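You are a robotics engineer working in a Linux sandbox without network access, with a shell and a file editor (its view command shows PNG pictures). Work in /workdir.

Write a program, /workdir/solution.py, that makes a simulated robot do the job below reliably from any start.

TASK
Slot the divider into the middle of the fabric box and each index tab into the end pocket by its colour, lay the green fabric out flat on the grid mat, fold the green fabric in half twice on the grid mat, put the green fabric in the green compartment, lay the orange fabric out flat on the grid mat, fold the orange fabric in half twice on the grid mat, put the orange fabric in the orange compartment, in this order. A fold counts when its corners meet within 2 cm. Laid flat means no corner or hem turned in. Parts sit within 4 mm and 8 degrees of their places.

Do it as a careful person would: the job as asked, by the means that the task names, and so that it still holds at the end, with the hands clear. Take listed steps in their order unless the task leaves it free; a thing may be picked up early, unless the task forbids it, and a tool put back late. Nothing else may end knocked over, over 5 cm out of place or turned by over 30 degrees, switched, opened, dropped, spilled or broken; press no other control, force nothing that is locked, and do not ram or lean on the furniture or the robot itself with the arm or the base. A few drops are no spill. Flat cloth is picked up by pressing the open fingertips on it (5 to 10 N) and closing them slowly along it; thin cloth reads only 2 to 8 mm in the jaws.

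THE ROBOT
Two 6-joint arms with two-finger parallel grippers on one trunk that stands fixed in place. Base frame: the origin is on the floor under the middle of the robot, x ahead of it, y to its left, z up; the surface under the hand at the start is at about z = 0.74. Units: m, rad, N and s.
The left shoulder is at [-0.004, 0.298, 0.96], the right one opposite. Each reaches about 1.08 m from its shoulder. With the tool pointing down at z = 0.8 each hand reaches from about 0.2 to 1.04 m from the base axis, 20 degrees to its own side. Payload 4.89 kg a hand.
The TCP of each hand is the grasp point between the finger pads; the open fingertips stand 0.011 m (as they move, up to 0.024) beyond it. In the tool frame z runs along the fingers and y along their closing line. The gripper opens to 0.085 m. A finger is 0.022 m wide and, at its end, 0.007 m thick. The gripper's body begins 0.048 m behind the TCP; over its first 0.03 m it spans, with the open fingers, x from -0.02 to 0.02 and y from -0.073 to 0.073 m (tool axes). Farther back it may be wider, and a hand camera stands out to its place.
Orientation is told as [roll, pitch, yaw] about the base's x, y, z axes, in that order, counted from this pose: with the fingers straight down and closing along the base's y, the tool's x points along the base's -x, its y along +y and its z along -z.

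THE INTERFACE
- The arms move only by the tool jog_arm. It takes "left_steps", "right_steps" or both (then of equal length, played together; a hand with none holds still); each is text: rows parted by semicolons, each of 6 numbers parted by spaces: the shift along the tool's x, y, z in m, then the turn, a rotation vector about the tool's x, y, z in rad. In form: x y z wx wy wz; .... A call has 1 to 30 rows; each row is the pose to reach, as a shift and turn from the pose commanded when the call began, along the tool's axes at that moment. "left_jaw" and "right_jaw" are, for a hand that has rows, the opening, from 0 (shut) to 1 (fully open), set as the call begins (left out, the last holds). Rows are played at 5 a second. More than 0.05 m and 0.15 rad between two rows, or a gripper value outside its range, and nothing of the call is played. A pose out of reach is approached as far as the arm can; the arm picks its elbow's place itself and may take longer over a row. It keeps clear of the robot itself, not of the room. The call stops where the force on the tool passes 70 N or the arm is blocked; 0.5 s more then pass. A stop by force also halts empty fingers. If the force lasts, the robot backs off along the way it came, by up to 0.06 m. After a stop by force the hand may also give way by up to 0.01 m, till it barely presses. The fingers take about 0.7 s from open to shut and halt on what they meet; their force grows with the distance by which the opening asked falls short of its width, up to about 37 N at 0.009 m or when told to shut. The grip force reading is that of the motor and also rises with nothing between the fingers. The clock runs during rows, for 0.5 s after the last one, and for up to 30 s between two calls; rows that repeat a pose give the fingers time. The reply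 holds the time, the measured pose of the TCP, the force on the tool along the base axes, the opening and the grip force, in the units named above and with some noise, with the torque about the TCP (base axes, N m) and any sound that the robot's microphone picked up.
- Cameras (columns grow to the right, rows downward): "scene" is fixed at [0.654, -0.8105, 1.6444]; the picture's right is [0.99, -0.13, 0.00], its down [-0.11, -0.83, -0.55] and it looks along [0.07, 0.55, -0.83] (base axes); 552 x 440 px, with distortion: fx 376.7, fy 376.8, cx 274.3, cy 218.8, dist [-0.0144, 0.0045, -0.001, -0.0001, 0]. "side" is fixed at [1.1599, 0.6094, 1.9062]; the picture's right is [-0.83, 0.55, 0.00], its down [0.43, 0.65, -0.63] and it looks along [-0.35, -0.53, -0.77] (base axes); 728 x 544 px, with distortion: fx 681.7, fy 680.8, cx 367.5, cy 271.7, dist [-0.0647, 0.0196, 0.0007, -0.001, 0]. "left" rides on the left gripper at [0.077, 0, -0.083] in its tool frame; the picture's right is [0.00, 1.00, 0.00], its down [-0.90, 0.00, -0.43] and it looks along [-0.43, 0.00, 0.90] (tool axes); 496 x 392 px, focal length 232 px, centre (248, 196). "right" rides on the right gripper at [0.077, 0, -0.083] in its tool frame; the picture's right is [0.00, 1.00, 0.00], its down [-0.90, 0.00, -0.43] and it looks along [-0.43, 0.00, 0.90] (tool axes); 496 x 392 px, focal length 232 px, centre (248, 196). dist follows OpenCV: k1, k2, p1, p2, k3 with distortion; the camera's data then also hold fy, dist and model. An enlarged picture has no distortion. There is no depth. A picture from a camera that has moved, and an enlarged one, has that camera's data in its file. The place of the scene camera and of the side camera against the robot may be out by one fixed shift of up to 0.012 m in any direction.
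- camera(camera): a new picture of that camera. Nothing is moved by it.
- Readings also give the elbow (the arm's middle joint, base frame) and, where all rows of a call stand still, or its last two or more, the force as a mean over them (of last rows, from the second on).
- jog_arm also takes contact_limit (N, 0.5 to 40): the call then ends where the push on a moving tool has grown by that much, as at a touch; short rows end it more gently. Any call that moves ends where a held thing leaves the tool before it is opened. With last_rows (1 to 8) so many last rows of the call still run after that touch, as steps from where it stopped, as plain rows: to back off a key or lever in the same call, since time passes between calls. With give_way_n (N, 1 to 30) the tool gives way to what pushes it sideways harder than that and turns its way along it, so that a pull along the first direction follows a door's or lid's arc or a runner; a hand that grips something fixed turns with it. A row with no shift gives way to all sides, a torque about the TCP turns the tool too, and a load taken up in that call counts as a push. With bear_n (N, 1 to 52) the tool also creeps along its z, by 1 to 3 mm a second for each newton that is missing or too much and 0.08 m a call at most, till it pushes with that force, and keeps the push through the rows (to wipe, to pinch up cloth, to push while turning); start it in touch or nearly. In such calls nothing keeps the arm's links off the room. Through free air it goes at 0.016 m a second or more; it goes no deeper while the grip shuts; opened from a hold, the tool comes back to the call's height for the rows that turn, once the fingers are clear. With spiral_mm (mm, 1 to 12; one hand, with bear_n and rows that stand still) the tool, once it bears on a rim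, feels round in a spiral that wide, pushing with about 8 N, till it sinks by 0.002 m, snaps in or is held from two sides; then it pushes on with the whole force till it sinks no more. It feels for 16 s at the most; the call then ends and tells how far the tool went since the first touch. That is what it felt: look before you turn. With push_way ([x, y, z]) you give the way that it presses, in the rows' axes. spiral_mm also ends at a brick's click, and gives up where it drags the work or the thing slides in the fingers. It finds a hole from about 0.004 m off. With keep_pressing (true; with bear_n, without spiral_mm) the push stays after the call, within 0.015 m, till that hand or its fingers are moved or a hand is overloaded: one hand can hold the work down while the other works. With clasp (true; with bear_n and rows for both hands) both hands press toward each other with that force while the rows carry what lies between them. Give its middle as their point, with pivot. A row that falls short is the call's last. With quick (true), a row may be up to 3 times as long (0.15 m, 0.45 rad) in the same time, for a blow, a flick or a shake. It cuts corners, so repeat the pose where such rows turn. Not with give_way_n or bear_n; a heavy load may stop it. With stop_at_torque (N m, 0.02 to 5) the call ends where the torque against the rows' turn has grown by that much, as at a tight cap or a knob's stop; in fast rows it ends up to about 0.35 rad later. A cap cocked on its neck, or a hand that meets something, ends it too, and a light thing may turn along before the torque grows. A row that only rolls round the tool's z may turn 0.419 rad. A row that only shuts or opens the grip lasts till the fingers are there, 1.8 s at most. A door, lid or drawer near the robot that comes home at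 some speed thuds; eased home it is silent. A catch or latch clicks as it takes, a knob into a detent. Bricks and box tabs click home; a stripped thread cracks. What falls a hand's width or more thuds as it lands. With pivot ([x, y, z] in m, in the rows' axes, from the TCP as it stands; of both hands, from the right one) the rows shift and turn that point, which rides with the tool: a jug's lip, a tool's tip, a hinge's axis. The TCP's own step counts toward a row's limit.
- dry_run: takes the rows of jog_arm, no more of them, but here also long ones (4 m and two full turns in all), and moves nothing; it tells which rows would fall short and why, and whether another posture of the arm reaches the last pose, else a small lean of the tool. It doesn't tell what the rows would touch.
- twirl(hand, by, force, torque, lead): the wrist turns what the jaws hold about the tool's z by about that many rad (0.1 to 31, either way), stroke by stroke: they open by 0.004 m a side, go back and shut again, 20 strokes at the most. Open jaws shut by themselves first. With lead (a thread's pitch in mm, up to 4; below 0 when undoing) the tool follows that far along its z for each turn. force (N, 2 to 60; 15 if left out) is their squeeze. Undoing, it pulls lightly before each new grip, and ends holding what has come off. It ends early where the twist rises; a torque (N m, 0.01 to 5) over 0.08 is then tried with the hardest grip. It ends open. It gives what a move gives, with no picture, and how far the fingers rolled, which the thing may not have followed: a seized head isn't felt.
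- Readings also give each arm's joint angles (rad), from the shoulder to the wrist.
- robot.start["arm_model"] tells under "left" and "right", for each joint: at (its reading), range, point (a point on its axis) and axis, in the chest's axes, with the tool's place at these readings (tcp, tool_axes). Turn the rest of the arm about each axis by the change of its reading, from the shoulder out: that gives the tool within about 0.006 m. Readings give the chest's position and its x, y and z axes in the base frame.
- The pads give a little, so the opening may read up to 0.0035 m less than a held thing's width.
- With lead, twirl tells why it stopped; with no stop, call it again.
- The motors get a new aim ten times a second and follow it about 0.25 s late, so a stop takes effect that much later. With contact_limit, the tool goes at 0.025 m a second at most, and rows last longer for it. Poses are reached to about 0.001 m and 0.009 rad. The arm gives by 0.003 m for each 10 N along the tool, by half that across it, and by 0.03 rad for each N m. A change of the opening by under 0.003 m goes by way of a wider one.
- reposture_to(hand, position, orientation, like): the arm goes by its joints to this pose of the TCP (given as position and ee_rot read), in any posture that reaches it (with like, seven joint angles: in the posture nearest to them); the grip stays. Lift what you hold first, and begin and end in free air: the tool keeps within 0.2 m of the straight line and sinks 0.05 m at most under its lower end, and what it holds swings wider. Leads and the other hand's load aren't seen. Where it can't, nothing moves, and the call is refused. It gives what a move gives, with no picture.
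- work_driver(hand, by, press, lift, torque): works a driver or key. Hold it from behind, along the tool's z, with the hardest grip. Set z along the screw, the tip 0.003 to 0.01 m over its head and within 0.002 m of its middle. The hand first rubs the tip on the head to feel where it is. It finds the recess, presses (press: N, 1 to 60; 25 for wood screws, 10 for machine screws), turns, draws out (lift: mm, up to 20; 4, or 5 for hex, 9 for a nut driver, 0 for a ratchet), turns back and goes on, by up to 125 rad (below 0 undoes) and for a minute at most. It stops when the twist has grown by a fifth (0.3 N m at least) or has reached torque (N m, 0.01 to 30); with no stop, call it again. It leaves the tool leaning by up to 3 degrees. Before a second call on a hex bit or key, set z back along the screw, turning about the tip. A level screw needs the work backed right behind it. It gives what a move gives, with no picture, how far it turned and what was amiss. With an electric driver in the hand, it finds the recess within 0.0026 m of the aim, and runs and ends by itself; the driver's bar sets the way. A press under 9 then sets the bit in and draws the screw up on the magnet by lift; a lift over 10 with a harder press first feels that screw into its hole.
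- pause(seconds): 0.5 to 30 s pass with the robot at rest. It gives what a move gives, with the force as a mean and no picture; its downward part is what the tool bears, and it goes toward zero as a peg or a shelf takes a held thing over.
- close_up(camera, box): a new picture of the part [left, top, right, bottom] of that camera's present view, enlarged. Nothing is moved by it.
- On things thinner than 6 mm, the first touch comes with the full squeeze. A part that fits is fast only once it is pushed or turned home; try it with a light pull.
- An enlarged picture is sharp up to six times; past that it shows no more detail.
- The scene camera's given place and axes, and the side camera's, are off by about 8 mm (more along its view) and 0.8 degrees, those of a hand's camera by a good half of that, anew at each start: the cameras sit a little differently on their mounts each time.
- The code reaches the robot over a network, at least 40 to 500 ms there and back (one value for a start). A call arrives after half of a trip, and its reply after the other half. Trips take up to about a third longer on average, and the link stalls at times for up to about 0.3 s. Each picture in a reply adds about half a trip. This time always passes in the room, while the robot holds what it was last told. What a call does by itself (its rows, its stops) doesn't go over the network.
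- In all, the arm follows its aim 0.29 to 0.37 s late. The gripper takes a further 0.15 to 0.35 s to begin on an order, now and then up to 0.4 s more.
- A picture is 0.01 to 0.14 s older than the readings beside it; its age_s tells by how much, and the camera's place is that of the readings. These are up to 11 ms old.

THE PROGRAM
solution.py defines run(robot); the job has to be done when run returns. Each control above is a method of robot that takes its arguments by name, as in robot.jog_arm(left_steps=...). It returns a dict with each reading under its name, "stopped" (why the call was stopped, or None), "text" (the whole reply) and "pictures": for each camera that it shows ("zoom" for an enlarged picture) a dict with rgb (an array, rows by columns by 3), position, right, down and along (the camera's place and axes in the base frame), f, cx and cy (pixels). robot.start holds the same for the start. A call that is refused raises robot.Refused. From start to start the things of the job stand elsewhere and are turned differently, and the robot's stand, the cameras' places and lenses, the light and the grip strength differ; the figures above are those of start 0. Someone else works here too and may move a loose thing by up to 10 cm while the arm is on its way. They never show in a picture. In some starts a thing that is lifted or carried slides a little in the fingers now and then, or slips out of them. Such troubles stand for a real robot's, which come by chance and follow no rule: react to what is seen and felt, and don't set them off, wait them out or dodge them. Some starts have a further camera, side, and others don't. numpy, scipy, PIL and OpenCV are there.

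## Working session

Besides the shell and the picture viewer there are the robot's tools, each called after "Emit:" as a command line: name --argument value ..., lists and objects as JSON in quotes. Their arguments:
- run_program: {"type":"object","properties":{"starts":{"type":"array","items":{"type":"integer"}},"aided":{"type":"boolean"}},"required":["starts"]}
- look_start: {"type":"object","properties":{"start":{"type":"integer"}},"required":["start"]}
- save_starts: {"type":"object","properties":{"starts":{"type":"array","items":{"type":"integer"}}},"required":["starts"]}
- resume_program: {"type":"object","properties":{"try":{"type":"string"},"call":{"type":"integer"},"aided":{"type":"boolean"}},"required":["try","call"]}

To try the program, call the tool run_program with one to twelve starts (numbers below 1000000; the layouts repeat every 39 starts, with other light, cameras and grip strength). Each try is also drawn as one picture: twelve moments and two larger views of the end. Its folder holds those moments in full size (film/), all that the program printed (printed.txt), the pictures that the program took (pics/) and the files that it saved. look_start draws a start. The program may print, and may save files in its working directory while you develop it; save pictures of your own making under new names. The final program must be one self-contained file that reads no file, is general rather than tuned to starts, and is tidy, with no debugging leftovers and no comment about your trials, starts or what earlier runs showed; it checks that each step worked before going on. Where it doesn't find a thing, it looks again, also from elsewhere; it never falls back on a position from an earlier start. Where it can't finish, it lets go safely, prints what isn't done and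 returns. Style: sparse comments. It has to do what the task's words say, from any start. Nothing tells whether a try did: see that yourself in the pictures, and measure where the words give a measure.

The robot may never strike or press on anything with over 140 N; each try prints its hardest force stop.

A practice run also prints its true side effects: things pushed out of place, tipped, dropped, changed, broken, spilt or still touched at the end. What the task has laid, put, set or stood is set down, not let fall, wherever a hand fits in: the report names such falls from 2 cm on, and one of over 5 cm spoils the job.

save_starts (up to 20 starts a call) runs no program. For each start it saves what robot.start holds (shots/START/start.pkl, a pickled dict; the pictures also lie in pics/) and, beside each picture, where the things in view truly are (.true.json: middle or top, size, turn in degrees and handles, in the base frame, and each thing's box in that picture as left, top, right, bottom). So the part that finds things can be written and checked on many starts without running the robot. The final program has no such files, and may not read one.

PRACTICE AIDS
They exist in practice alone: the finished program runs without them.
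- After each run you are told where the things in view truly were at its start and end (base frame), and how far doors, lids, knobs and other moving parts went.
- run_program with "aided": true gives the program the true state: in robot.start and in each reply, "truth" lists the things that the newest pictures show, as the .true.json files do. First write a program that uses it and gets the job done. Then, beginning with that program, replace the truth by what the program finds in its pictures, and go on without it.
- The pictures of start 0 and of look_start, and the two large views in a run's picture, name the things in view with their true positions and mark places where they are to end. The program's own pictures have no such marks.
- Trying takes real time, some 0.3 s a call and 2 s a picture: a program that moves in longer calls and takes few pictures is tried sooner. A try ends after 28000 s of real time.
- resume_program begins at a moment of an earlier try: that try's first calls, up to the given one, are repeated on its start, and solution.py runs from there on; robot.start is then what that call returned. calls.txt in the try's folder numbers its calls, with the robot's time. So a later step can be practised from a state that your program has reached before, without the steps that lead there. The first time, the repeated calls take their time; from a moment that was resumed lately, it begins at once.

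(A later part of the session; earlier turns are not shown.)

```bash
cd /workdir; wc -l src/*.py; cat mk.sh; cat body.py; cat src/dev.py
```

```text
   294 src/00_core.py
   306 src/10_vision.py
   191 src/20_solids.py
   136 src/22_loose.py
   284 src/30_cloth.py
   131 src/35_cell.py
   522 src/38_fitter.py
   536 src/40_fabric.py
    27 src/50_job.py
    70 src/dev.py
    59 src/dev2.py
  2556 total
cat src/[0-9]*.py src/dev.py body.py > solution.py
python3 -m py_compile solution.py

_run=run
_fm=Cell.find_mat
def find_mat(cell):
    _fm(cell); b=cell.body
    if START%4==0:
        try: b.robot.jog_arm(right_steps='1 0 0 0 0 0')
        except b.robot.Refused as e: note('refused ok',e)
        R=leaning(cell.mat.R[:,1]); p=cell.mat.p+FINGERTIP*UP
        b.travel({'right':(p+.07*UP,R)},{'right':0.0}); b.move('right',p+.01*UP,R,.08)
        pr={'bear_n':4,'push_way':(-UP@R).round(3).tolist()}; b.stay(['right'],8,**pr); p=b.pose('right')[0]
        try: note('dragtest',b.play({'right':[(p+s*np.array([.04,0,0]),R) for s in eased(10)]},contact_limit=15,**pr),b.pose('right')[0]-p,b.force('right'))
        except Trouble as t: note('dragtest refused',t)
        b.move('right',p+.1*UP,R)
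Cell.find_mat=find_mat
def run(robot):
    CAP[0]=1500
    try: _run(robot); note('END')
    except Exception: note(traceback.format_exc())
    savelog()

import os, pickle, time, sys, traceback
START=int(os.getcwd().split('start')[-1].split('_')[0]) if 'start' in os.getcwd() else 0
np.set_printoptions(precision=4,suppress=True,linewidth=200)
LOG=[]; T0=time.time(); BODY=[]
def note(*a):
    with open('notes.txt','a') as f: print('[%d %.0f #%d]'%(BODY[0].robot._n if BODY else 0,BODY[0].now['time'] if BODY else 0,len(LOG)),*a,file=f)
_init=Body.__init__
TRUTH=[None]
class Spy:
    def __init__(s,r): s.r=r
    def __getattr__(s,k):
        f=getattr(s.r,k)
        if k not in('camera','close_up'): return f
        def g(**a):
            x=f(**a); TRUTH[0]=x.get('truth'); return x
        return g
def init(s,r): _init(s,Spy(r)); BODY[:]=[s]
Body.__init__=init
_look=Eyes.look
def look(self,camera,points=None,margin=0.02,tag=''):
    v=_look(self,camera,points,margin); d=dict(v.__dict__); d['known']={}; f=sys._getframe(1)
    if f.f_code.co_name=='look_down': tag='slant' if np.any(f.f_locals['slant']) else 'survey'
    while f.f_code.co_name in('view_of','<listcomp>','look_down'): f=f.f_back
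    LOG.append(dict(truth=TRUTH[0],tag=tag or f.f_code.co_name,cam=camera,view=d,colour=getattr(f.f_locals.get('self'),'colour',None),name=f.f_locals.get('name'),pic=dict(rgb=v.rgb),read={k:x for k,x in self.body.now.items() if k not in('pictures','text')}))
    v.index=len(LOG)-1
    return v
Eyes.look=look
_fit=fit
def fit(views,shape,frame,spread,reaches,others=()):
    r=_fit(views,shape,frame,spread,reaches,others); nm=lambda s:([k for k in PARTS if PARTS[k] is s]+['box']*(s is BOX)+[s.bounds])[0]
    if views and hasattr(views[-1],'index'): LOG[views[-1].index].setdefault('fits',[]).append(dict(views=[(v.index,v.p,v.R) for v in views],shape=nm(shape),guess=frame.pose,spread=spread,reaches=reaches,others=[(nm(s),f.pose) for s,f in others],got=r[0].pose,share=r[1]))
    return r
def savelog(): pickle.dump(LOG,open('log.pkl','wb'))
def thing(tr,name):
    for t in tr or []:
        if t['name']==name: return t
def mark(x,key='grips'):
    for e in LOG[::-1]:
        if e['tag']=='survey': e[key]=x; break
_play=Body.play
def play(self,paths,jaws=None,**o):
    r=_play(self,paths,jaws,**o)
    for h,pa in paths.items():
        p,R=self.pose(h); dp=norm(p-pa[-1][0]); dr=norm(rotvec(R.T@pa[-1][1]))
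        if 'contact_limit' not in o and (r or ((dp>0.008 or dr>0.04) and 'bear_n' not in o)): note('OFF',h,'%.4f %.3f'%(dp,dr),r)
    return r
Body.play=play

CAP=[1e9]
class TimeUp(Exception): pass
def gaps(colour,folds):
    t=thing(TRUTH[0],colour+' fabric')
    if not t or 'corners' not in t: return None
    c=np.array(t['corners']); D=np.linalg.norm(c[:,None]-c,axis=2)*1000
    if folds==0: return np.array([D[i,(i+1)%4] for i in range(4)]+[D[0,2],D[1,3],(t['top_z']-.74)*1000]).round()
    if folds==1: return np.array(min([D[0,1],D[2,3]],[D[1,2],D[3,0]],key=sum)).round()
    return np.array([D.max(),D[0,1],D[2,3],D[1,2],D[3,0]]).round()
def report(f,c,folds):
    g=gaps(f.colour,folds)
    if folds==3:
        t=thing(TRUTH[0],f.colour+' fabric'); LOG[-1]['floor']=f.floor().pose
        note('STOWED',f.colour,g,t and ((f.floor().local(t['centre'])*1000).round(),(f.floor().local(t['corners']).mean(0)*1000).round(),t['top_z']),(c.sides*1000).round(),'%.2f'%c.fill,c.is_neat())
    elif folds: note('FOLD%d'%folds,f.colour,g,(np.r_[c.misfit(*FOLDED[folds]),c.peak()]*1000).round(),c.is_folded(*FOLDED[folds]))
    else: note('cloth %.4f'%c.area,*(((np.array(c.faults())*1000).round(),'FLAT'*bool(f.is_flat(c))) if c.area>.045 else ()))
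    mark(folds,'folds')
    if folds==0 and not f.is_flat(c) and f.body.now['time']>CAP[0]: raise TimeUp()
def truly(f,name,frame):
    t=thing(TRUTH[0],NAMES[name])
    return t and ('err',(1000*(frame.place(PARTS[name].middle)-t['centre'])).round(),t['tilt'])
```

```bash
cd /workdir; cat src/00_core.py
```

```text
"""Fits the divider and index tabs into the fabric box, then spreads, folds and stows both fabrics."""
import collections
import contextlib
import copy
import itertools

import cv2
import numpy as np
from scipy import ndimage
from scipy.optimize import least_squares
from scipy.spatial.transform import Rotation

HANDS = ('left', 'right')
UP = np.array([0.0, 0.0, 1.0])
TOOL_DOWN = np.diag([-1.0, 1.0, -1.0])
FULL_OPEN = 0.085
FINGERTIP = 0.0245


class Trouble(Exception):
    """A step that did not work."""


# ---------------------------------------------------------------- geometry

def unit(v):
    v = np.asarray(v, float)
    return v / max(np.linalg.norm(v), 1e-12)


def norm(v):
    return float(np.linalg.norm(v))


def turn(v):
    return cv2.Rodrigues(np.array(v, float))[0]


def rotvec(R):
    return Rotation.from_matrix(R).as_rotvec()


def heading(angle):
    return np.array([np.cos(angle), np.sin(angle), 0.0])


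def bearing(v):
    return float(np.arctan2(v[1], v[0]))


def wrap(angle, period=2 * np.pi):
    return (angle + period / 2) % period - period / 2


def at_height(p, z):
    return np.array([p[0], p[1], z])


def level(v):
    return unit(at_height(v, 0.0))


def tool_frame(fingers, closing):
    z = unit(fingers)
    y = unit(np.asarray(closing, float) - z * np.dot(closing, z))
    return np.column_stack([np.cross(y, z), y, z])


def leaning(closing, lean=0.0):
    """Fingers down and closing along a level line, leant about it away from the camera's side."""
    return tool_frame(-UP, closing) @ turn([0.0, -lean, 0.0])


def flipped(R):
    return R @ np.diag([-1.0, -1.0, 1.0])


def raised(pose, by):
    return pose[0] + by * UP, pose[1]


def other(hand):
    return HANDS[hand == 'left']


def eased(n):
    s = np.arange(1, n + 1) / n
    return s * s * (3 - 2 * s)


class Arm:
    """Kinematics of one arm, from the model in the start's readings."""
    JOINTS = [0, 1, 3, 4, 5, 6]
    LINKS = [0.075, 0.075, 0.065, 0.058, 0.05]
    HAND = np.array([[0, 0, 0.008, 0.016], [0, -0.028, -0.028, 0.018], [0, 0.028, -0.028, 0.018], [0, -0.048, -0.06, 0.023],
                     [0, 0.048, -0.06, 0.023], [0, 0, -0.085, 0.043], [0.077, 0, -0.088, 0.028], [-0.042, 0, -0.075, 0.024]])

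    def __init__(self, model, chest, axes):
        axes = np.array(axes, float)
        self.at = np.array(model['at'])[self.JOINTS]
        self.limits = np.array(model['range'])[self.JOINTS]
        self.points = np.array(model['point'])[self.JOINTS] @ axes + chest
        self.axes = np.array([unit(a) for a in np.array(model['axis'])[self.JOINTS] @ axes])
        self.tcp = np.array(model['tcp']) @ axes + chest
        self.R = (np.array(model['tool_axes']) @ axes).T
        self.base = self.points[0]
        self.hand_length = np.dot(self.tcp - self.points[4], self.R[:, 2])
        self.wrist = self.tcp - self.hand_length * self.R[:, 2]
        self.normal = self.axes[1]
        self.in_plane = UP + 1j * np.cross(self.normal, UP)
        self.senses = np.sign(np.r_[self.axes[0] @ UP, self.axes[1:4] @ self.normal, 1, 1])
        self.wrist_side = np.sign(np.cross(self.R[:, 2], self.normal) @ self.axes[4])
        self.sixth_by_fifth = np.cross(self.axes[4], self.axes[5])

    def forward(self, q):
        R, t, points, axes = np.eye(3), np.zeros(3), [], []
        for point, axis, change in zip(self.points, self.axes, q - self.at):
            points.append(R @ point + t)
            axes.append(R @ axis)
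            Q = cv2.Rodrigues(axes[-1] * change)[0]
            R, t = Q @ R, Q @ (t - points[-1]) + points[-1]
        return R @ self.tcp + t, R @ self.R, np.array(points), np.array(axes)

    def solve(self, p, R, spare=0.1, any_roll=False):
        """Joint angles for a pose in the arm's first posture, or None if a joint would be near its end."""
        wrist = p - self.hand_length * R[:, 2] - self.base
        offset = (self.wrist - self.base) @ self.normal / np.hypot(*wrist[:2])
        swing = bearing(wrist) + np.arccos(np.clip(offset, -1, 1)) - bearing(self.normal)
        back = turn(-swing * UP)
        pitch = np.angle(-1j * self.wrist_side * (back @ R[:, 2] @ self.in_plane) / (self.axes[4] @ self.in_plane))
        shoulder, upper, fore = np.diff(self.points[:4], axis=0) @ self.in_plane
        target = back @ wrist @ self.in_plane - shoulder + (self.points[3] - self.wrist) @ self.in_plane * np.exp(1j * pitch)
        cosine = (abs(target) ** 2 - abs(upper) ** 2 - abs(fore) ** 2) / abs(2 * upper * fore)
        if abs(cosine) > 1:
            return None
        elbow = np.copysign(np.arccos(cosine), np.angle(fore / upper)) - np.angle(fore / upper)
        lift = np.angle(target / (upper + fore * np.exp(1j * elbow)))
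        rest = turn(-pitch * self.normal) @ back @ R @ self.R.T
        fifth, sixth = rest @ self.axes[5], self.axes[4] @ rest
        changes = [swing, lift, elbow, pitch - lift - elbow, np.arctan2(fifth @ self.sixth_by_fifth, fifth @ self.axes[5]),
                   np.arctan2(sixth @ self.sixth_by_fifth, sixth @ self.axes[4])]
        middle = self.limits.mean(1)
        q = middle + wrap(self.at + self.senses * changes - middle)
        room = self.limits[:, 1] - middle - np.abs(q - middle)
        return q if room[:5 if any_roll else 6].min() > spare and room[2] > 2 * spare else None

    def outward(self, p):
        return level(p - self.base)

    def balls(self, p, R):
        """The forearm, wrist and hand at a pose as rows of centre and radius; None if out of reach."""
        q = self.solve(p, R)
        if q is None:
            return None
        joints = np.column_stack([np.vstack([self.forward(q)[2][2:5], p - np.outer([self.hand_length, 0.13], R[:, 2])]), self.LINKS])
        links = [np.linspace(a, b, 2 + int(norm(b - a) / 0.04)) for a, b in zip(joints, joints[1:])]
        return np.vstack(links + [np.column_stack([p + self.HAND[:, :3] @ R.T, self.HAND[:, 3]])])


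# ---------------------------------------------------------------- motion

class Body:
    """The robot's readings and moves, in the base frame."""

    def __init__(self, robot):
        self.robot = robot
        self.now = start = robot.start
        self.jaws = {hand: FULL_OPEN for hand in HANDS}
        self.arms = {h: Arm(start['arm_model'][h], start['chest position'], start['chest axes']) for h in HANDS}

    def pose(self, hand):
        R = Rotation.from_euler('xyz', self.now[hand + '_ee_rot']).as_matrix() @ TOOL_DOWN
        return np.array(self.now[hand + '_position']), R

    def width(self, hand):
        return self.now[hand + '_gripper_width']

    def force(self, hand):
        return np.array(self.now[hand + '_wrist_force'])

    def rows(self, hand, path):
        """Poses as the text of a jog, with no step longer than a row may be."""
        p0, R0 = p, R = self.pose(hand)
        rows = []
        for q, Q in path:
            shift, swing = q - p, rotvec(R.T @ Q)
            p, R = p + shift / max(norm(shift) / 0.049, 1), R @ turn(swing / max(norm(swing) / 0.148, 1))
            rows.append(' '.join('%.5f' % v for v in np.r_[R0.T @ (p - p0), rotvec(R0.T @ R)]))
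        return ';'.join(rows)

    def play(self, paths, jaws=None, **options):
        """Plays a list of poses for each hand; returns why it was stopped, if it was."""
        first, length = 0, max(len(path) for path in paths.values())
        paths = {hand: path + path[-1:] * (length - len(path)) for hand, path in paths.items()}
        while first < length:
            for hand, path in paths.items():
                options[hand + '_steps'] = self.rows(hand, path[first:first + 30])
                if jaws and hand in jaws:
                    self.jaws[hand] = jaws[hand]
                    options[hand + '_jaw'] = float(np.clip(jaws[hand] / FULL_OPEN, 0, 1))
            try:
                self.now = self.robot.jog_arm(**options)
            except self.robot.Refused as refusal:
                raise Trouble(str(refusal)) from refusal
            stopped = self.now['stopped']
            if stopped and 'left the tool' in stopped and all(self.jaws[hand] for hand in paths):
                first += max(1, int(np.argmin([sum(norm(path[i][0] - self.pose(hand)[0]) for hand, path in paths.items())
                                               for i in range(first, min(first + 30, length))])))
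            elif stopped:
                return stopped
            else:
                first += 30
        return None

    def leg(self, hand, start, goal):
        """A straight line between poses, as a function of 0..1; a large turn goes the wrist's way."""
        (p0, R0), (p, R), arm = start, goal, self.arms[hand]
        w = rotvec(R0.T @ R)
        first, last = (arm.solve(p0, R0, spare=-0.1), arm.solve(p, R)) if norm(w) > 0.5 else (None, None)
        if first is None or last is None:
            return lambda s: (p0 + s * (p - p0), R0 @ turn(s * w))
        return lambda s: (p0 + s * (p - p0), arm.forward(first + s * (last - first))[1])

    def sweep(self, routes, speed=0.22, jaws=None, ease=False, **options):
        """Takes each hand through its list of poses, in step with the other."""
        legs, lengths = [], []
        here = {hand: self.pose(hand) for hand in routes}
        for i in range(max(len(route) for route in routes.values())):
            goals = {hand: route[min(i, len(route) - 1)] for hand, route in routes.items()}
            legs.append({hand: self.leg(hand, here[hand], goals[hand]) for hand in routes})
            here, rows = goals, 0.01
            for leg in legs[-1].values():
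                poses = [leg(s) for s in np.linspace(0, 1, 7)]
                for (p, R), (q, Q) in zip(poses, poses[1:]):
                    rows = max(rows, 6 * norm(q - p) / (0.2 * speed), 6 * norm(rotvec(R.T @ Q)) / 0.135)
            lengths.append(rows if ease else np.ceil(rows))
        ends = np.r_[0, np.cumsum(lengths)]
        times = ends[-1] * eased(int(np.ceil(1.5 * ends[-1]))) if ease else np.arange(1, ends[-1] + 1)
        index = np.clip(np.searchsorted(ends, times) - 1, 0, len(legs) - 1)
        paths = {hand: [legs[i][hand]((t - ends[i]) / lengths[i]) for i, t in zip(index, times)] for hand in routes}
        return self.play(paths, jaws, **options)

    def move(self, hand, p, R=None, speed=0.22, jaw=None, **options):
        goal = np.asarray(p, float), self.pose(hand)[1] if R is None else R
        return self.sweep({hand: [goal]}, speed, None if jaw is None else {hand: jaw}, **options)

    def travel(self, goals, jaws=None):
        """Takes the hands through free air, by the way that best keeps the arms apart."""
        here = {hand: self.pose(hand) for hand in HANDS}
        there = {**here, **goals}
        apart = lambda poses: {h: (p + 0.04 * UP - 0.09 * self.arms[h].outward(p), R) if h in goals else (p, R)
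                               for h, (p, R) in poses.items()}
        enough, best = min(0.04, self.room(here) - 0.003, self.room(there) - 0.003), (-np.inf, None)
        for way in ([there], [apart(here), there], [apart(there), there], [apart(here), apart(there), there]):
            legs = [{hand: self.leg(hand, a[hand], b[hand]) for hand in HANDS} for a, b in zip([here] + way, way)]
            room = min(self.room({hand: leg[hand](s) for hand in HANDS}) for leg in legs for s in (0.2, 0.4, 0.6, 0.8))
            best = max(best, (room, way), key=lambda option: option[0])
            if room >= enough:
                break
        stopped = self.sweep({hand: [poses[hand] for poses in best[1]] for hand in goals}, jaws=jaws)
        if stopped or not all(self.is_at(hand, *goal) for hand, goal in goals.items()):
            raise Trouble(stopped or 'an arm fell short')

    def is_at(self, hand, p, R):
        q, Q = self.pose(hand)
        return norm(q - p) < 0.012 and norm(rotvec(R.T @ Q)) < 0.06

    def stay(self, hands, rows=3, jaw=None, **options):
        jaws = None if jaw is None else {h: jaw for h in hands}
        return self.play({h: [self.pose(h)] * rows for h in hands}, jaws, **options)

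    def settle(self, hand, p, R):
        """Makes up for what a longer move has missed."""
        for _ in range(3):
            q, Q = self.pose(hand)
            if norm(q - p) < 0.0004 and norm(rotvec(R.T @ Q)) < 0.003:
                return
            self.move(hand, p, R, 0.06)

    def in_reach(self, hand, p, R):
        """The pose leant outward no more than the reach asks."""
        arm = self.arms[hand]
        for lean in np.arange(0.0, 0.8, 0.05):
            Q = turn(lean * np.cross(arm.outward(p), UP)) @ R
            if arm.solve(p + 0.008 * arm.outward(p), Q) is not None:
                return p, Q
        return p, R

    def room(self, poses):
        """The gap between the arms with both hands at these poses; negative if one is out of reach."""
        left, right = (self.arms[hand].balls(*poses[hand]) for hand in HANDS)
        if left is None or right is None:
            return -1.0
        return float((np.linalg.norm(left[:, None, :3] - right[:, :3], axis=2) - left[:, 3:] - right[:, 3]).min())
```

```bash
cd /workdir; cat src/40_fabric.py
```

```text
# ---------------------------------------------------------------- handling the fabrics

PLEAT = 0.034
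HOLDING = 0.00055
DRAW = 0.045
BACK = 0.012
OPENINGS = (0.036, 0.05, 0.059, 0.066, 0.072, 0.077)
ROCK = 0.03
LIGHT, FIRM = 7, 17
COMPARTMENTS = {'green': (-0.086, 0.0, 0.006), 'orange': (0.086, 0.0, 0.006)}
FOLDED = {1: (SIDE, SIDE / 2), 2: (SIDE / 2, SIDE / 2)}


class Grip:
    """One hand's pinch: the fingers close along 'inward', which points to the bulk of the cloth."""

    def __init__(self, arm, point, inward, side, tilt=0.0):
        self.arm, self.point, self.inward, self.side, self.tilt = arm, point, inward, side, tilt
        self.table, self.roll = point[2], 0.0

    def start(self):
        self.roll = 0.0
        return self.pose(self.point, self.inward)

    def pose(self, point, inward, draw=0.0, spare=1.0):
        """The fingertips at a point, leant out no more than the reach asks; None if that does not help."""
        out, down = self.arm.outward(point), point[2] < self.table + 0.04
        axis = inward * np.sign(np.cross(out, inward)[2]) if down else np.cross(UP, out)
        for lean in (0.0, 0.08, 0.16, 0.25, 0.35) + (() if down else (0.5, 0.65, 0.8)):
            R = turn(-axis * lean) @ leaning(self.side * inward) @ turn([0.0, self.tilt, 0.0])
            p = point - R @ [-0.009 * np.clip(R[2, 0] / 0.2, -1, 1), 0, FINGERTIP]
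            beyond = (0.06 * UP + 0.012 * out if down else 0.025 * out) - draw * inward * (inward @ out < 0)
            q = self.arm.solve(p + spare * beyond, R, any_roll=True)
            if q is not None:
                self.roll += wrap(q[5] - self.roll)
                return p, turn(self.arm.forward(q)[3][5] * (np.clip(self.roll, -2.85, 2.85) - self.roll)) @ R
        return None


class Course:
    """The way on which two hands lift a sheet and lay it down, so that it trails behind them; 'end' is their last place."""

    def __init__(self, grips, end, lead, hang, square, brink=None):
        left, right = (grips[hand].point for hand in HANDS)
        self.span, self.end, self.lead, self.hang, self.brink = norm(left - right), end, lead, hang, brink
        self.start = Frame.flat((left + right) / 2, bearing(left - right) - np.pi / 2)
        self.inwards = {hand: grips[hand].inward @ self.start.R for hand in HANDS}
        if square:
            self.inwards = {hand: unit(np.round(way * 0.6) + 0.1 * way) for hand, way in self.inwards.items()}

    def station(self, frame):
        left = min(self.span / 2, SIDE / 2 - MARGIN)
        return {hand: (frame.place([0, v, 0]), frame.R @ self.inwards[hand]) for hand, v in zip(HANDS, (left, left - self.span))}

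    def before_end(self, *steps):
        return [self.station(self.end.nudged([-self.lead * s, 0, z, 0, 0, 0])) for s, z in steps]

    def rising(self, height):
        shift, swing = self.end.place([-self.lead * 0.6 * self.hang, 0, 0]) - self.start.p, rotvec(self.start.R.T @ self.end.R)
        return [self.station(Frame(self.start.p + s * shift + z * height * UP, self.start.R @ turn(s * swing)))
                for s, z in ((0.1, 0.45), (0.4, 0.8), (0.7, 0.95), (1.0, 1.0))]

    def sinking(self):
        hang = self.hang
        if self.brink:
            return self.before_end((self.brink + 0.04, hang + 0.03), (self.brink + 0.04, 0.08), (self.brink - 0.06, 0.055), (0.03, 0.042))
        return self.before_end((1.15 * hang + 0.035, hang + 0.03), (1.15 * hang + 0.01, hang - 0.01), (0.5 * hang, 0.55 * hang), (0.03, 0.042))

    def landing(self, draw):
        return [{hand: place + (draw,) for hand, place in self.before_end((-BACK, 0.026))[0].items()}]

    def checkpoints(self, draw=0.0):
        return self.rising(self.hang + 0.06)[:2] + self.sinking()[::3] + self.landing(draw)


class Fabric:
    """Spreads one fabric on the mat, folds it and puts it away."""

    def __init__(self, cell, colour):
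        self.cell, self.body, self.eyes, self.mat, self.colour = cell, cell.body, cell.eyes, cell.mat, colour
        self.held, self.left_at = {}, [self.mat.p]
        self.areas, self.remedies = [], []
        self.folds = self.failures = 0

    def on_mat(self, u, v, angle=0.0):
        return self.mat.nudged([u, v, 0, 0, 0, angle])

    def tip(self, hand):
        p, R = self.body.pose(hand)
        return p + FINGERTIP * R[:, 2]

    def look_down(self, near, points, slant=0.0):
        pose = self.eyes.aimed('right', near, 0.1 * self.body.arms['right'].outward(near) + slant - UP, 0.42, self.mat.R[:, 1])
        self.body.travel({'right': pose, 'left': self.cell.park('left')}, {hand: FULL_OPEN for hand in HANDS})
        return self.eyes.look('right', points, 0.03)

    def survey(self, near):
        """The fabric from above, with its relief; looks again, and elsewhere, till all of it is in the picture."""
        for attempt in range(4):
            near = at_height(near, self.mat.p[2])
            view = self.look_down(near, near + rectangle(0.15, 0.17, 0.05)[0] @ self.mat.R.T)
            try:
                cloth = Cloth(view, self.colour, near + 0.002 * UP, free=self.cell.free)
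            except Trouble:
                near = self.cell.find_heap(self.colour)
                continue
            if cloth.seen.all() or attempt >= 2:
                cloth.add_relief([view] + [self.look_down(near, cloth.edge, 0.28 * way) for way in self.mat.R.T[1::-1]], self.mat)
                return cloth
            near = cloth.middle
        raise Trouble('the %s fabric is not in view' % self.colour)

    def rate(self, grips, stations):
        """How well these grips can be taken and carried through the stations; None if they cannot."""
        score, trial = 0.0, {hand: copy.copy(grip) for hand, grip in grips.items()}
        for station in [None] + stations:
            poses = {hand: grip.pose(*station[hand]) if station else grip.start() for hand, grip in trial.items()}
            if None in poses.values() or not all(self.cell.clear(*pose) for pose in poses.values()):
                return None
            room = self.body.room(poses) if len(poses) == 2 else 1.0
            if room < 0.012:
                return None
            score += min(room, 0.06) - 0.3 * sum(1 + R[2, 2] for _, R in poses.values())
            score -= sum(0.003 * abs(grip.roll) + 0.2 * max(abs(grip.roll) - 2.7, 0) for grip in trial.values())
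        return score

    def choose(self, wanted, plan, tilts=(0.0,), floor=0.0):
        """The best grips for a dict of hand: (point, inward), judged there and at the stations that plan(grips) gives."""
        middle = np.mean([point for point, _ in wanted.values()], axis=0)
        for tilt in tilts:
            options = []
            for sides in itertools.product((1, -1), repeat=len(wanted)):
                grips = {}
                for side, (hand, (point, inward)) in zip(sides, wanted.items()):
                    away = -np.sign((point - middle) @ leaning(side * inward)[:, 0])
                    grips[hand] = Grip(self.body.arms[hand], at_height(point, self.mat.p[2] + floor), inward, side, tilt * away)
                score = self.rate(grips, plan(grips))
                if score is not None:
                    options.append((score, grips))
            if options:
                return max(options, key=lambda option: option[0])[1]
        return None

    def press(self, grips, opening, force=LIGHT):
        """Presses the open fingertips on the cloth."""
        if grips is None:
            raise Trouble('the %s fabric is out of reach' % self.colour)
        poses = {hand: grip.start() for hand, grip in grips.items()}
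        self.body.travel({**{hand: self.cell.park(hand) for hand in HANDS}, **{hand: raised(pose, 0.06) for hand, pose in poses.items()}},
                         dict.fromkeys(grips, opening))
        self.held = dict(grips)
        self.body.sweep({hand: [raised(pose, 0.004)] for hand, pose in poses.items()}, 0.12)
        self.body.stay(grips, 4 if force == LIGHT else 7, bear_n=force)

    def pinch(self, grips, force=LIGHT):
        """Closes the pressed fingers along the cloth and lifts a little; puts it back if a hand is empty."""
        body = self.body
        self.press(grips, PLEAT, force)
        body.stay(grips, 5, 0.0, bear_n=force)
        note('closed', *['%.1f' % (1000 * body.width(h)) for h in grips])
        poses = {hand: body.pose(hand) for hand in grips}
        if self.holds():
            body.sweep({hand: [raised(pose, 0.025)] for hand, pose in poses.items()}, 0.1)
        if not self.holds():
            body.sweep({hand: [raised(pose, 0.003)] for hand, pose in poses.items()}, 0.1)
            self.part(0.05)
            raise Trouble('the pinch missed the %s fabric' % self.colour)

    def holds(self):
        return all(self.body.width(hand) > HOLDING for hand in self.held)

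    def check_hold(self):
        if not self.holds():
            raise Trouble('the %s fabric is not in the fingers' % self.colour)

    def carry(self, stations, speed=0.2, **options):
        """Takes the held points through stations, each a dict of hand: (point, inward)."""
        routes = {hand: [grip.pose(*s[hand]) or grip.pose(*s[hand], spare=0.0) for s in stations] for hand, grip in self.held.items()}
        if any(pose is None for route in routes.values() for pose in route):
            raise Trouble('the way with the %s fabric is out of reach' % self.colour)
        stopped = self.body.sweep(routes, speed, **options)
        for hand, grip in self.held.items():
            grip.point, grip.inward = stations[-1][hand][:2]
        self.check_hold()
        if stopped:
            raise Trouble(stopped)

    def part(self, widest, draw=0.6, spread=0.0):
        """Opens the pressed fingers step by step while the hands draw outward, so that the inner fingers push nothing back."""
        body = self.body
        body.stay(self.held, 3, bear_n=10)
        middle = np.mean([self.tip(hand) for hand in self.held], axis=0)
        for opening in OPENINGS:
            step = opening - max(body.jaws[hand] for hand in self.held)
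            if step < 0.004 or opening > widest:
                continue
            paths, jaws = {}, {}
            for hand, grip in self.held.items():
                p, R = body.pose(hand)
                shift = -draw * step * grip.side * level(R[:, 1]) + spread * level(self.tip(hand) - middle)
                clear = self.cell.clear(p + shift, R, opening)
                shift *= clear and body.arms[hand].solve(p + shift, R, 0.05) is not None
                paths[hand] = [(p + s * shift, R) for s in (0.1, 0.45, 0.8, 1.0)]
                jaws[hand] = opening if clear else max(body.jaws[hand], 0.02)
            body.play(paths, jaws, bear_n=10)
        self.withdraw()

    def land(self, way):
        """Sets the held edge down so that it points ahead, and stretches the pleats out."""
        body = self.body
        body.sweep({hand: [(body.pose(hand)[0] - way * BACK - 0.023 * UP, body.pose(hand)[1])] for hand in self.held}, 0.1)
        self.part(0.073, 0.75, 0.0015)

    def smooth(self, flaw):
        """Pins the cloth inside a flaw with one finger and sweeps the flaw out with the other."""
        body, opening = self.body, flaw.astride
        point = flaw.foot + flaw.outward * (opening / 2 if opening else -0.007)
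        for hand in ('right', 'left'):
            grips = self.choose({hand: (point, -flaw.outward)}, lambda _: [{hand: (at_height(point, self.mat.p[2]) + 0.04 * flaw.outward, -flaw.outward)}])
            if grips:
                p, R = grips[hand].start()
                tip, rock = p + FINGERTIP * R[:, 2], turn(np.cross(flaw.outward, UP) * (0.0 if opening else ROCK))
                pose = tip + rock @ (p - tip), rock @ R
                body.travel({**{h: self.cell.park(h) for h in HANDS}, hand: raised(pose, 0.05)}, {hand: opening})
                self.held = grips
                body.sweep({hand: [raised(pose, 0.004)]}, 0.12)
                self.part(opening + 0.04 if opening else FULL_OPEN)
                return [(point, point + flaw.outward * opening / 2, point + 0.077 * flaw.outward, bool(opening))]
        return []

    def slide(self, point, stops):
        """Slides the fabric under the pressed fingertips; each stop is a place for the point, and a turn."""
        swings = [0.0] + [swing for _, swing in stops]
        closing = turn(-(min(swings) + max(swings)) / 2 * UP) @ self.mat.R[:, 1]
        way = lambda _: [{'right': (place, turn(swing * UP) @ closing)} for place, swing in stops]
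        self.press(self.choose({'right': (point, closing)}, way), 0.06)
        (p, R), rows, last = self.body.pose('right'), [], np.zeros(3)
        for place, swing in stops:
            goal = np.r_[(place - point)[:2], swing]
            count = 3 + int(max(norm((goal - last)[:2]) / 0.008, abs(goal[2] - last[2]) / 0.08))
            rows += [last + s * (goal - last) for s in np.r_[eased(count), 1]]
            last = goal
        self.body.play({'right': [(p + at_height(row, 0.0), turn(row[2] * UP) @ R) for row in rows]}, bear_n=LIGHT)
        self.withdraw()

    def centre(self, cloth):
        """Brings the fabric to the middle of the mat, square with it."""
        corners = cloth.quad()[0]
        askew = wrap(bearing(corners[1] - corners[0]) - bearing(self.mat.R[:, 0]), np.pi / 2)
        note('shift', self.mat.local(corners.mean(0))[:2].round(3), '%.2f' % askew)
        self.slide(corners.mean(0), [(self.mat.place([-0.005, 0, 0]), -askew)])

    def scrape(self, cloth):
        """Slides the worst flaw out over the table's edge, where what is tucked in drops free, and draws it back."""
        flaw, middle = cloth.flaws()[0], cloth.quad()[0].mean(0)
        reach = (flaw.rim - middle) @ flaw.outward
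        swing = wrap(bearing(-self.mat.R[:, 0]) - bearing(flaw.outward) + 0.4) - 0.4
        out = self.cell.brink + 2 * max(flaw.gap, cloth.faults().short - 0.005) + 0.035 - reach
        back, square = np.clip(out - 0.12, 0.0, 0.03), np.pi / 4 * (reach > 0.145)
        note('scrape', self.mat.local(flaw.rim)[:2].round(2), '%.0f %.0f %.2f %.3f' % (1000 * flaw.size, 1000 * flaw.gap, swing, out))
        mark([(middle, middle, flaw.rim, True)], 'strokes')
        stops = [(back - 0.02, -0.02, 0.1 * swing), (back - 0.02, -0.02, swing), (-min(out, 0.12), -0.02, swing),
                 (back * np.cos(square) - 0.005, back * np.sin(square), swing + square)]
        self.slide(middle - back * flaw.outward, [(self.mat.place([u, v, 0]), angle) for u, v, angle in stops])

    def overhang(self, cloth):
        return (np.abs(self.mat.local(cloth.edge)[:, :2]) - MAT / 2).max()

    def iron(self, cloth):
        done = []
        for flaw in cloth.flaws():
            if len(done) < 3 and (flaw.size > 0.008 or not done) and all(norm(flaw.foot - stroke[0]) > 0.07 for stroke in done):
                note('flaw', self.mat.local(flaw.foot)[:2].round(2), '%.0f %.0f' % (1000 * flaw.size, 1000 * flaw.astride))
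                done += self.smooth(flaw)
        mark(done, 'strokes')

    def let_go(self, opening=0.03):
        self.body.stay(self.held, 3, opening)
        self.withdraw()

    def withdraw(self):
        poses = {hand: self.body.pose(hand) for hand in self.held}
        self.body.sweep({hand: [(p - 0.06 * R[:, 2], R)] for hand, (p, R) in poses.items()}, 0.15)
        self.left_at, self.held = [self.tip(hand) for hand in self.held], {}

    def set_down(self):
        """Lays whatever is still held on the mat and opens the fingers."""
        body = self.body
        empty = [hand for hand in self.held if not HOLDING < body.width(hand) < 0.02]
        self.left_at = [self.tip(hand) for hand in self.held] or self.left_at
        self.held = {hand: grip for hand, grip in self.held.items() if hand not in empty}
        if empty:
            body.sweep({hand: [raised(body.pose(hand), 0.05)] for hand in empty}, jaws={hand: PLEAT for hand in empty})
        if not self.held:
            return
        with contextlib.suppress(Trouble):
            if len(self.held) == 1:
                body.travel({hand: self.cell.park(hand) for hand in HANDS if hand not in self.held})
        middle = np.mean([self.tip(hand) for hand in self.held], axis=0)
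        goals = self.mat.place([[-0.08, 0.08, max(middle[2] - self.mat.p[2], 0.05)], [-0.08, -0.04 * (len(self.held) == 1), 0.012]])
        body.sweep({hand: [(body.pose(hand)[0] + goal - middle, body.pose(hand)[1]) for goal in goals] for hand in self.held}, 0.15)
        self.let_go()

    def tauten(self, most):
        """Draws the hands apart till the cloth pulls; gives how far they have parted."""
        p, R = self.body.pose('right')
        away = level(self.tip('right') - self.tip('left'))
        self.body.play({'right': [(p + away * s, R) for s in np.arange(0.004, max(most, 0.01), 0.004)]}, contact_limit=2.0)
        self.check_hold()
        note('taut %.3f %.3f %.1f' % (norm(self.tip('right') - self.tip('left')), norm(self.body.pose('right')[0] - p), (self.body.force('left') - self.body.force('right')) @ away / 2))
        return (self.body.pose('right')[0] - p) @ away

    def lay_out(self, grips, course):
        """Hangs the fabric from both hands, taut, and lays it down."""
        self.pinch(grips)
        course.span -= 0.008
        self.carry(course.rising(0.3), ease=True)
        course.span += self.tauten(0.35 - course.span) - 0.005
        self.carry(course.sinking()[:1], ease=True)
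        self.carry(course.sinking()[1:] + course.landing(DRAW), 0.14)
        self.land(course.lead * course.end.R[:, 0])

    def hang_out(self, spots):
        """Hangs the fabric from the right hand by its best spot, and trails it across the mat."""
        station = lambda u, v, z: {'right': (self.mat.place([u, v, z]), self.mat.R[:, 1])}
        for spot in sorted(spots, key=lambda spot: -spot.merit):
            grips = self.choose({'right': (spot.point, spot.closing)}, lambda _: [station(-0.05, -0.1, 0.0)])
            if grips:
                break
        note('hang', self.mat.local(spot.point)[:2].round(2), '%.2f' % spot.merit, spot.corner)
        mark([(spot.point, spot.closing)])
        self.pinch(grips)
        grip = self.held['right']
        self.carry([{'right': (grip.point + 0.25 * UP, grip.inward)}, station(-0.05, 0.0, 0.38)], ease=True)
        self.carry([station(-0.06, 0.17, 0.34)], ease=True)
        self.carry([station(-0.06, 0.16, 0.28), station(-0.05, -0.06, 0.06), station(-0.05, -0.11, 0.026)], 0.15)
        self.land(-self.mat.R[:, 1])

    def plan_lay(self, cloth, spots):
        """The grips and the course for the most promising pair of spots that the hands can take."""
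        arm, pairs = self.body.arms['left'], []
        squareness = np.interp(cloth.area, [0.03, 0.05], [0.3, 1.0])
        for left in spots:
            if Grip(arm, left.point, left.closing, 1).start() is None:
                continue
            for right in spots:
                span, line = norm(left.point - right.point), unit(left.point - right.point)
                if span < 0.105 or line @ self.mat.R[:, 1] < -0.15:
                    continue
                ahead = np.array([line[1], -line[0], 0.0])
                side = np.sign((left.bulk + right.bulk + 10 * (cloth.middle - left.point)) @ ahead) or 1.0
                beyond = ((left.point - cloth.edge[::10]) @ ahead * side).max()
                aligned = min(spot.bulk @ unit(side * ahead - sign * line * spot.corner) for spot, sign in ((left, 1), (right, -1)))
                shared = beyond < 0.05 and max(cloth.share_hem(left, right), squareness * (aligned > 0.9))
                score = left.merit + right.merit + min(span, 0.22) * (2.0 + 2.0 * shared) - 0.3 * (span > 0.27)
                score += 0.08 * shared * sum(abs(spot.closing @ line) < 0.5 for spot in (left, right))
                score += 0.3 * (side < 0 and cloth.area > 0.046)
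                pairs.append((score - 6 * squareness * max(beyond - 0.04, 0), left, right, shared > 0, -side if beyond < 0.06 else -1.0))
        tried = []
        for score, left, right, shared, lead in sorted(pairs, key=lambda pair: -pair[0]):
            points, line = np.array([left.point, right.point]), unit(left.point - right.point)
            if sum(np.abs(points - other).max() < 0.03 for other in tried) >= 4:
                continue
            if len(tried) > 60:
                break
            tried.append(points)
            span = norm(points[0] - points[1])
            aside = shared * (left.corner - right.corner) * max(SIDE / 2 - MARGIN - span / 2, 0)
            end = (self.on_mat(0.0, 0.0, 0.08) if lead < 0 else self.on_mat(-0.015, 0.015, 0.18)).nudged([lead * (SIDE / 2 - DEPTH - 0.03), aside, 0, 0, 0, 0])
            brink = self.mat.local(end.p)[0] + self.cell.brink + 0.03 if lead > 0 and self.cell.brink else None
            course = lambda grips: Course(grips, end, lead, SIDE - (DEPTH + PLEAT / 2 if shared else DEPTH), shared, brink)
            wanted = {hand: (spot.point, spot.closing * np.sign(spot.closing @ (spot.bulk - 0.3 * sign * line)))
                      for hand, spot, sign in zip(HANDS, (left, right), (1, -1))}
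            grips = self.choose(wanted, lambda grips: course(grips).checkpoints(0.6 * DRAW), (0.0, 0.2, 0.38))
            if grips:
                note('pair', '%.2f/%.2f n%d' % (score, max(p[0] for p in pairs), len(tried)), 'hem' * bool(shared), lead, 't%.1f' % abs(grips['left'].tilt),
                     *['%s%s%.2f' % (self.mat.local(s.point)[:2].round(2), 'C' if s.corner else 'd' if s.closing is s.bulk else 'e', s.merit) for s in (left, right)])
                mark([(s.point, s.closing) for s in (left, right)])
                return grips, course(grips)
        return None

    def is_flat(self, cloth):
        """Mere waves are let pass once some smoothing has been tried."""
        return cloth.is_flat(SMOOTH if len(self.remedies) < 2 else FLAT)

    def remedy(self, cloth):
        """What to try next on a fabric that is nearly flat; None once neither scraping nor ironing helps."""
        roughness = cloth.roughness()
        options = [self.iron, self.scrape][::-1 if cloth.flaws()[0].gap > SMOOTH.ear else 1]
        spent = [step for step, before in self.remedies if roughness > 0.8 * before] + [self.scrape] * (self.cell.brink is None)
        options = [step for step in options if step not in spent and len(self.remedies) < 7]
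        self.remedies += [(step, roughness) for step in options[:1]]
        return options[0] if options else None

    def spread(self, cloth):
        """One step toward a fabric that lies flat on the mat."""
        if self.is_flat(cloth):
            return self.centre(cloth)
        remedy = cloth.is_square() and cloth.flaws() and self.remedy(cloth)
        if remedy:
            return remedy(cloth)
        used = lambda spot: any(norm(spot.point - point) < 0.05 for point in self.left_at)
        spots = [spot._replace(merit=spot.merit - 0.1 * used(spot) + self.cell.chance.uniform(0, 0.05)) for spot in cloth.spots()]
        self.areas, self.remedies = self.areas + [cloth.area] if cloth.area < 0.047 else [], []
        plan = self.plan_lay(cloth, spots) if (np.diff(self.areas) < 0.003).sum() < 3 else None
        if plan:
            return self.lay_out(*plan)
        self.areas = []
        return self.hang_out(spots)

    def halve(self, cloth, hands, end, lead, force):
        """Lifts the fabric by its middle line, so that the halves hang together, and lays them down as one."""
        corners = cloth.quad()[0]
        sides = [corners[k + 1] - corners[k] + corners[k - 2] - corners[k - 1] for k in (0, 1)]
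        along, across = (side / 2 for side in sorted(sides, key=lambda side: -abs(side @ end.R[:, 0])))
        inward, across = unit(along) * np.sign(along @ end.R[:, 0]), across * np.sign(across @ end.R[:, 1])
        hang, reach = (norm(along) - PLEAT) / 2, (norm(across) / 2 - 0.014) * (len(hands) - 1)
        lanes = dict(zip(hands, (reach, -reach)))
        points = {hand: corners.mean(0) + v * unit(across) for hand, v in lanes.items()}
        stations = [{hand: (end.place([lead * (hang / 2 - PLEAT / 4 - s), 1.012 * v, z]), end.R[:, 0]) for hand, v in lanes.items()}
                    for s, z in ((1.15 * hang + 0.035, hang + 0.03), (1.15 * hang + 0.01, hang - 0.01), (0.5 * hang, 0.55 * hang), (0.03, 0.042), (0.0, 0.006))]
        grips = self.choose({hand: (point, inward) for hand, point in points.items()}, lambda _: stations[::4], (0.0, 0.2))
        mark([(point, inward) for point in points.values()])
        self.pinch(grips, force)
        self.carry([{hand: (grip.point + (hang + 0.025) * UP, inward) for hand, grip in grips.items()}], 0.12)
        self.carry(stations[:1], ease=True)
        self.carry(stations[1:], 0.1)
        self.let_go()

    def floor(self):
        """The floor of the fabric's compartment, with its second axis pointing away from the mat."""
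        box = self.cell.box
        away = -box.R[:, 1] * np.sign(box.local(self.mat.p)[1])
        return Frame.flat(box.place(COMPARTMENTS[self.colour]), bearing(away) - np.pi / 2)

    def fold(self, cloth):
        """The second fold needs a firm pinch to take both layers; it leaves the crease facing the compartment."""
        if self.folds:
            end = self.on_mat(np.clip(self.mat.local(self.floor().p)[0], -0.05, 0.05), 0.02, np.pi / 2)
            self.halve(cloth, ['right'], end, 1, FIRM)
        else:
            self.halve(cloth, HANDS, self.on_mat(-0.02, 0.0, 0.1), -1, LIGHT)
        self.folds += 1

    def stow(self, packet):
        """Takes the packet by its last fold and draws it over the wall onto the floor of its compartment."""
        self.cell.find_box([self.eyes.look('right')])
        floor, corners = self.floor(), packet.quad()[0]
        sides = (corners + np.roll(corners, 1, 0)) / 2
        spine = max(sides, key=lambda point: point @ floor.R[:, 1])
        inward = unit(sides.mean(0) - spine)
        stations = [{'left': (floor.place([0, s, z]), -floor.R[:, 1])}
                    for s, z in ((-0.14, 0.085), (-0.11, 0.1), (-0.06, 0.1), (0.0, 0.055), (0.03, 0.022), (0.044, 0.008))]
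        mark([(spine + 0.012 * inward, inward)])
        self.pinch(self.choose({'left': (spine + 0.012 * inward, inward)}, lambda _: stations[1:2]), FIRM)
        self.carry(stations[:3], 0.1)
        self.carry(stations[3:], 0.08)
        self.let_go(0.022)

    def look_in(self):
        """What lies in the compartment; if that is not a neat packet, the box is looked for anew."""
        for attempt in range(2):
            if attempt:
                self.cell.find_box()
            floor = self.floor()
            contents = Contents(self.cell.view_of(floor.p, 0.0, 0.12, 0.36, size=0.14), self.colour, floor)
            if contents.is_neat():
                break
        return contents

    def fetch_back(self, point):
        """Lifts the fabric out of its compartment by a point and trails it across the mat."""
        floor, station = self.floor(), lambda u, v, z: {'left': (self.mat.place([u, v, z]), -self.mat.R[:, 1])}
        point = floor.place(np.clip(floor.local(point), -0.04, 0.04))
        self.pinch(self.choose({'left': (point, -floor.R[:, 1])}, lambda _: [station(-0.04, 0.08, 0.0)], floor=0.006))
        self.carry([{'left': (point + 0.25 * UP, -floor.R[:, 1])}, station(-0.04, -0.06, 0.26)], ease=True)
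        self.carry([station(-0.04, -0.06, 0.16), station(-0.04, 0.04, 0.05), station(-0.04, 0.08, 0.012)], 0.15)
        self.let_go()

    def tried(self, step, *arguments):
        """Whether a step went through; if not, the fabric is set down."""
        try:
            step(*arguments)
            self.failures = 0
        except Trouble as trouble:
            note('TROUBLE', trouble)
            self.failures += 1
            self.set_down()
        return not self.failures

    def is_stowed(self):
        """Whether the packet lies neatly in its compartment; an untidy one is fetched back."""
        for _ in range(3):
            contents = self.look_in()
            report(self, contents, 3)
            if contents.is_neat() or contents.middle is None:
                return contents.is_neat()
            self.folds = 0
            if self.tried(self.fetch_back, contents.middle):
                break
        return False

    def advance(self, cloth):
        """Takes the step that the fabric's looks call for; tells whether it is then put away."""
        if self.folds and not cloth.is_folded(*FOLDED[self.folds]):
            self.folds = 0
        if self.failures % 4 == 3:
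            self.tried(self.centre, cloth)
        elif self.folds == 2:
            self.tried(self.stow, cloth)
            return self.is_stowed()
        elif self.folds or self.is_flat(cloth) and self.overhang(cloth) < 0.004:
            self.tried(self.fold, cloth)
        else:
            self.tried(self.spread, cloth)
        return False

    def put_away(self):
        """Spreads, folds and stows the fabric, with a look at it before each step."""
        near, lost = None, 0
        for _ in range(80):
            try:
                cloth = self.survey(self.cell.find_heap(self.colour) if near is None else near)
                report(self, cloth, self.folds)
                if self.advance(cloth):
                    return
                near = self.mat.place([-0.015, 0.0, 0.0]) if self.mat.local(self.left_at[0])[1] > -0.2 else cloth.middle
            except Trouble as trouble:
                note('LOST', trouble)
                near, lost = None, lost + 1
                self.set_down()
                if lost > 3:
                    raise
        raise Trouble('the %s fabric does not come to lie as it should' % self.colour)
```

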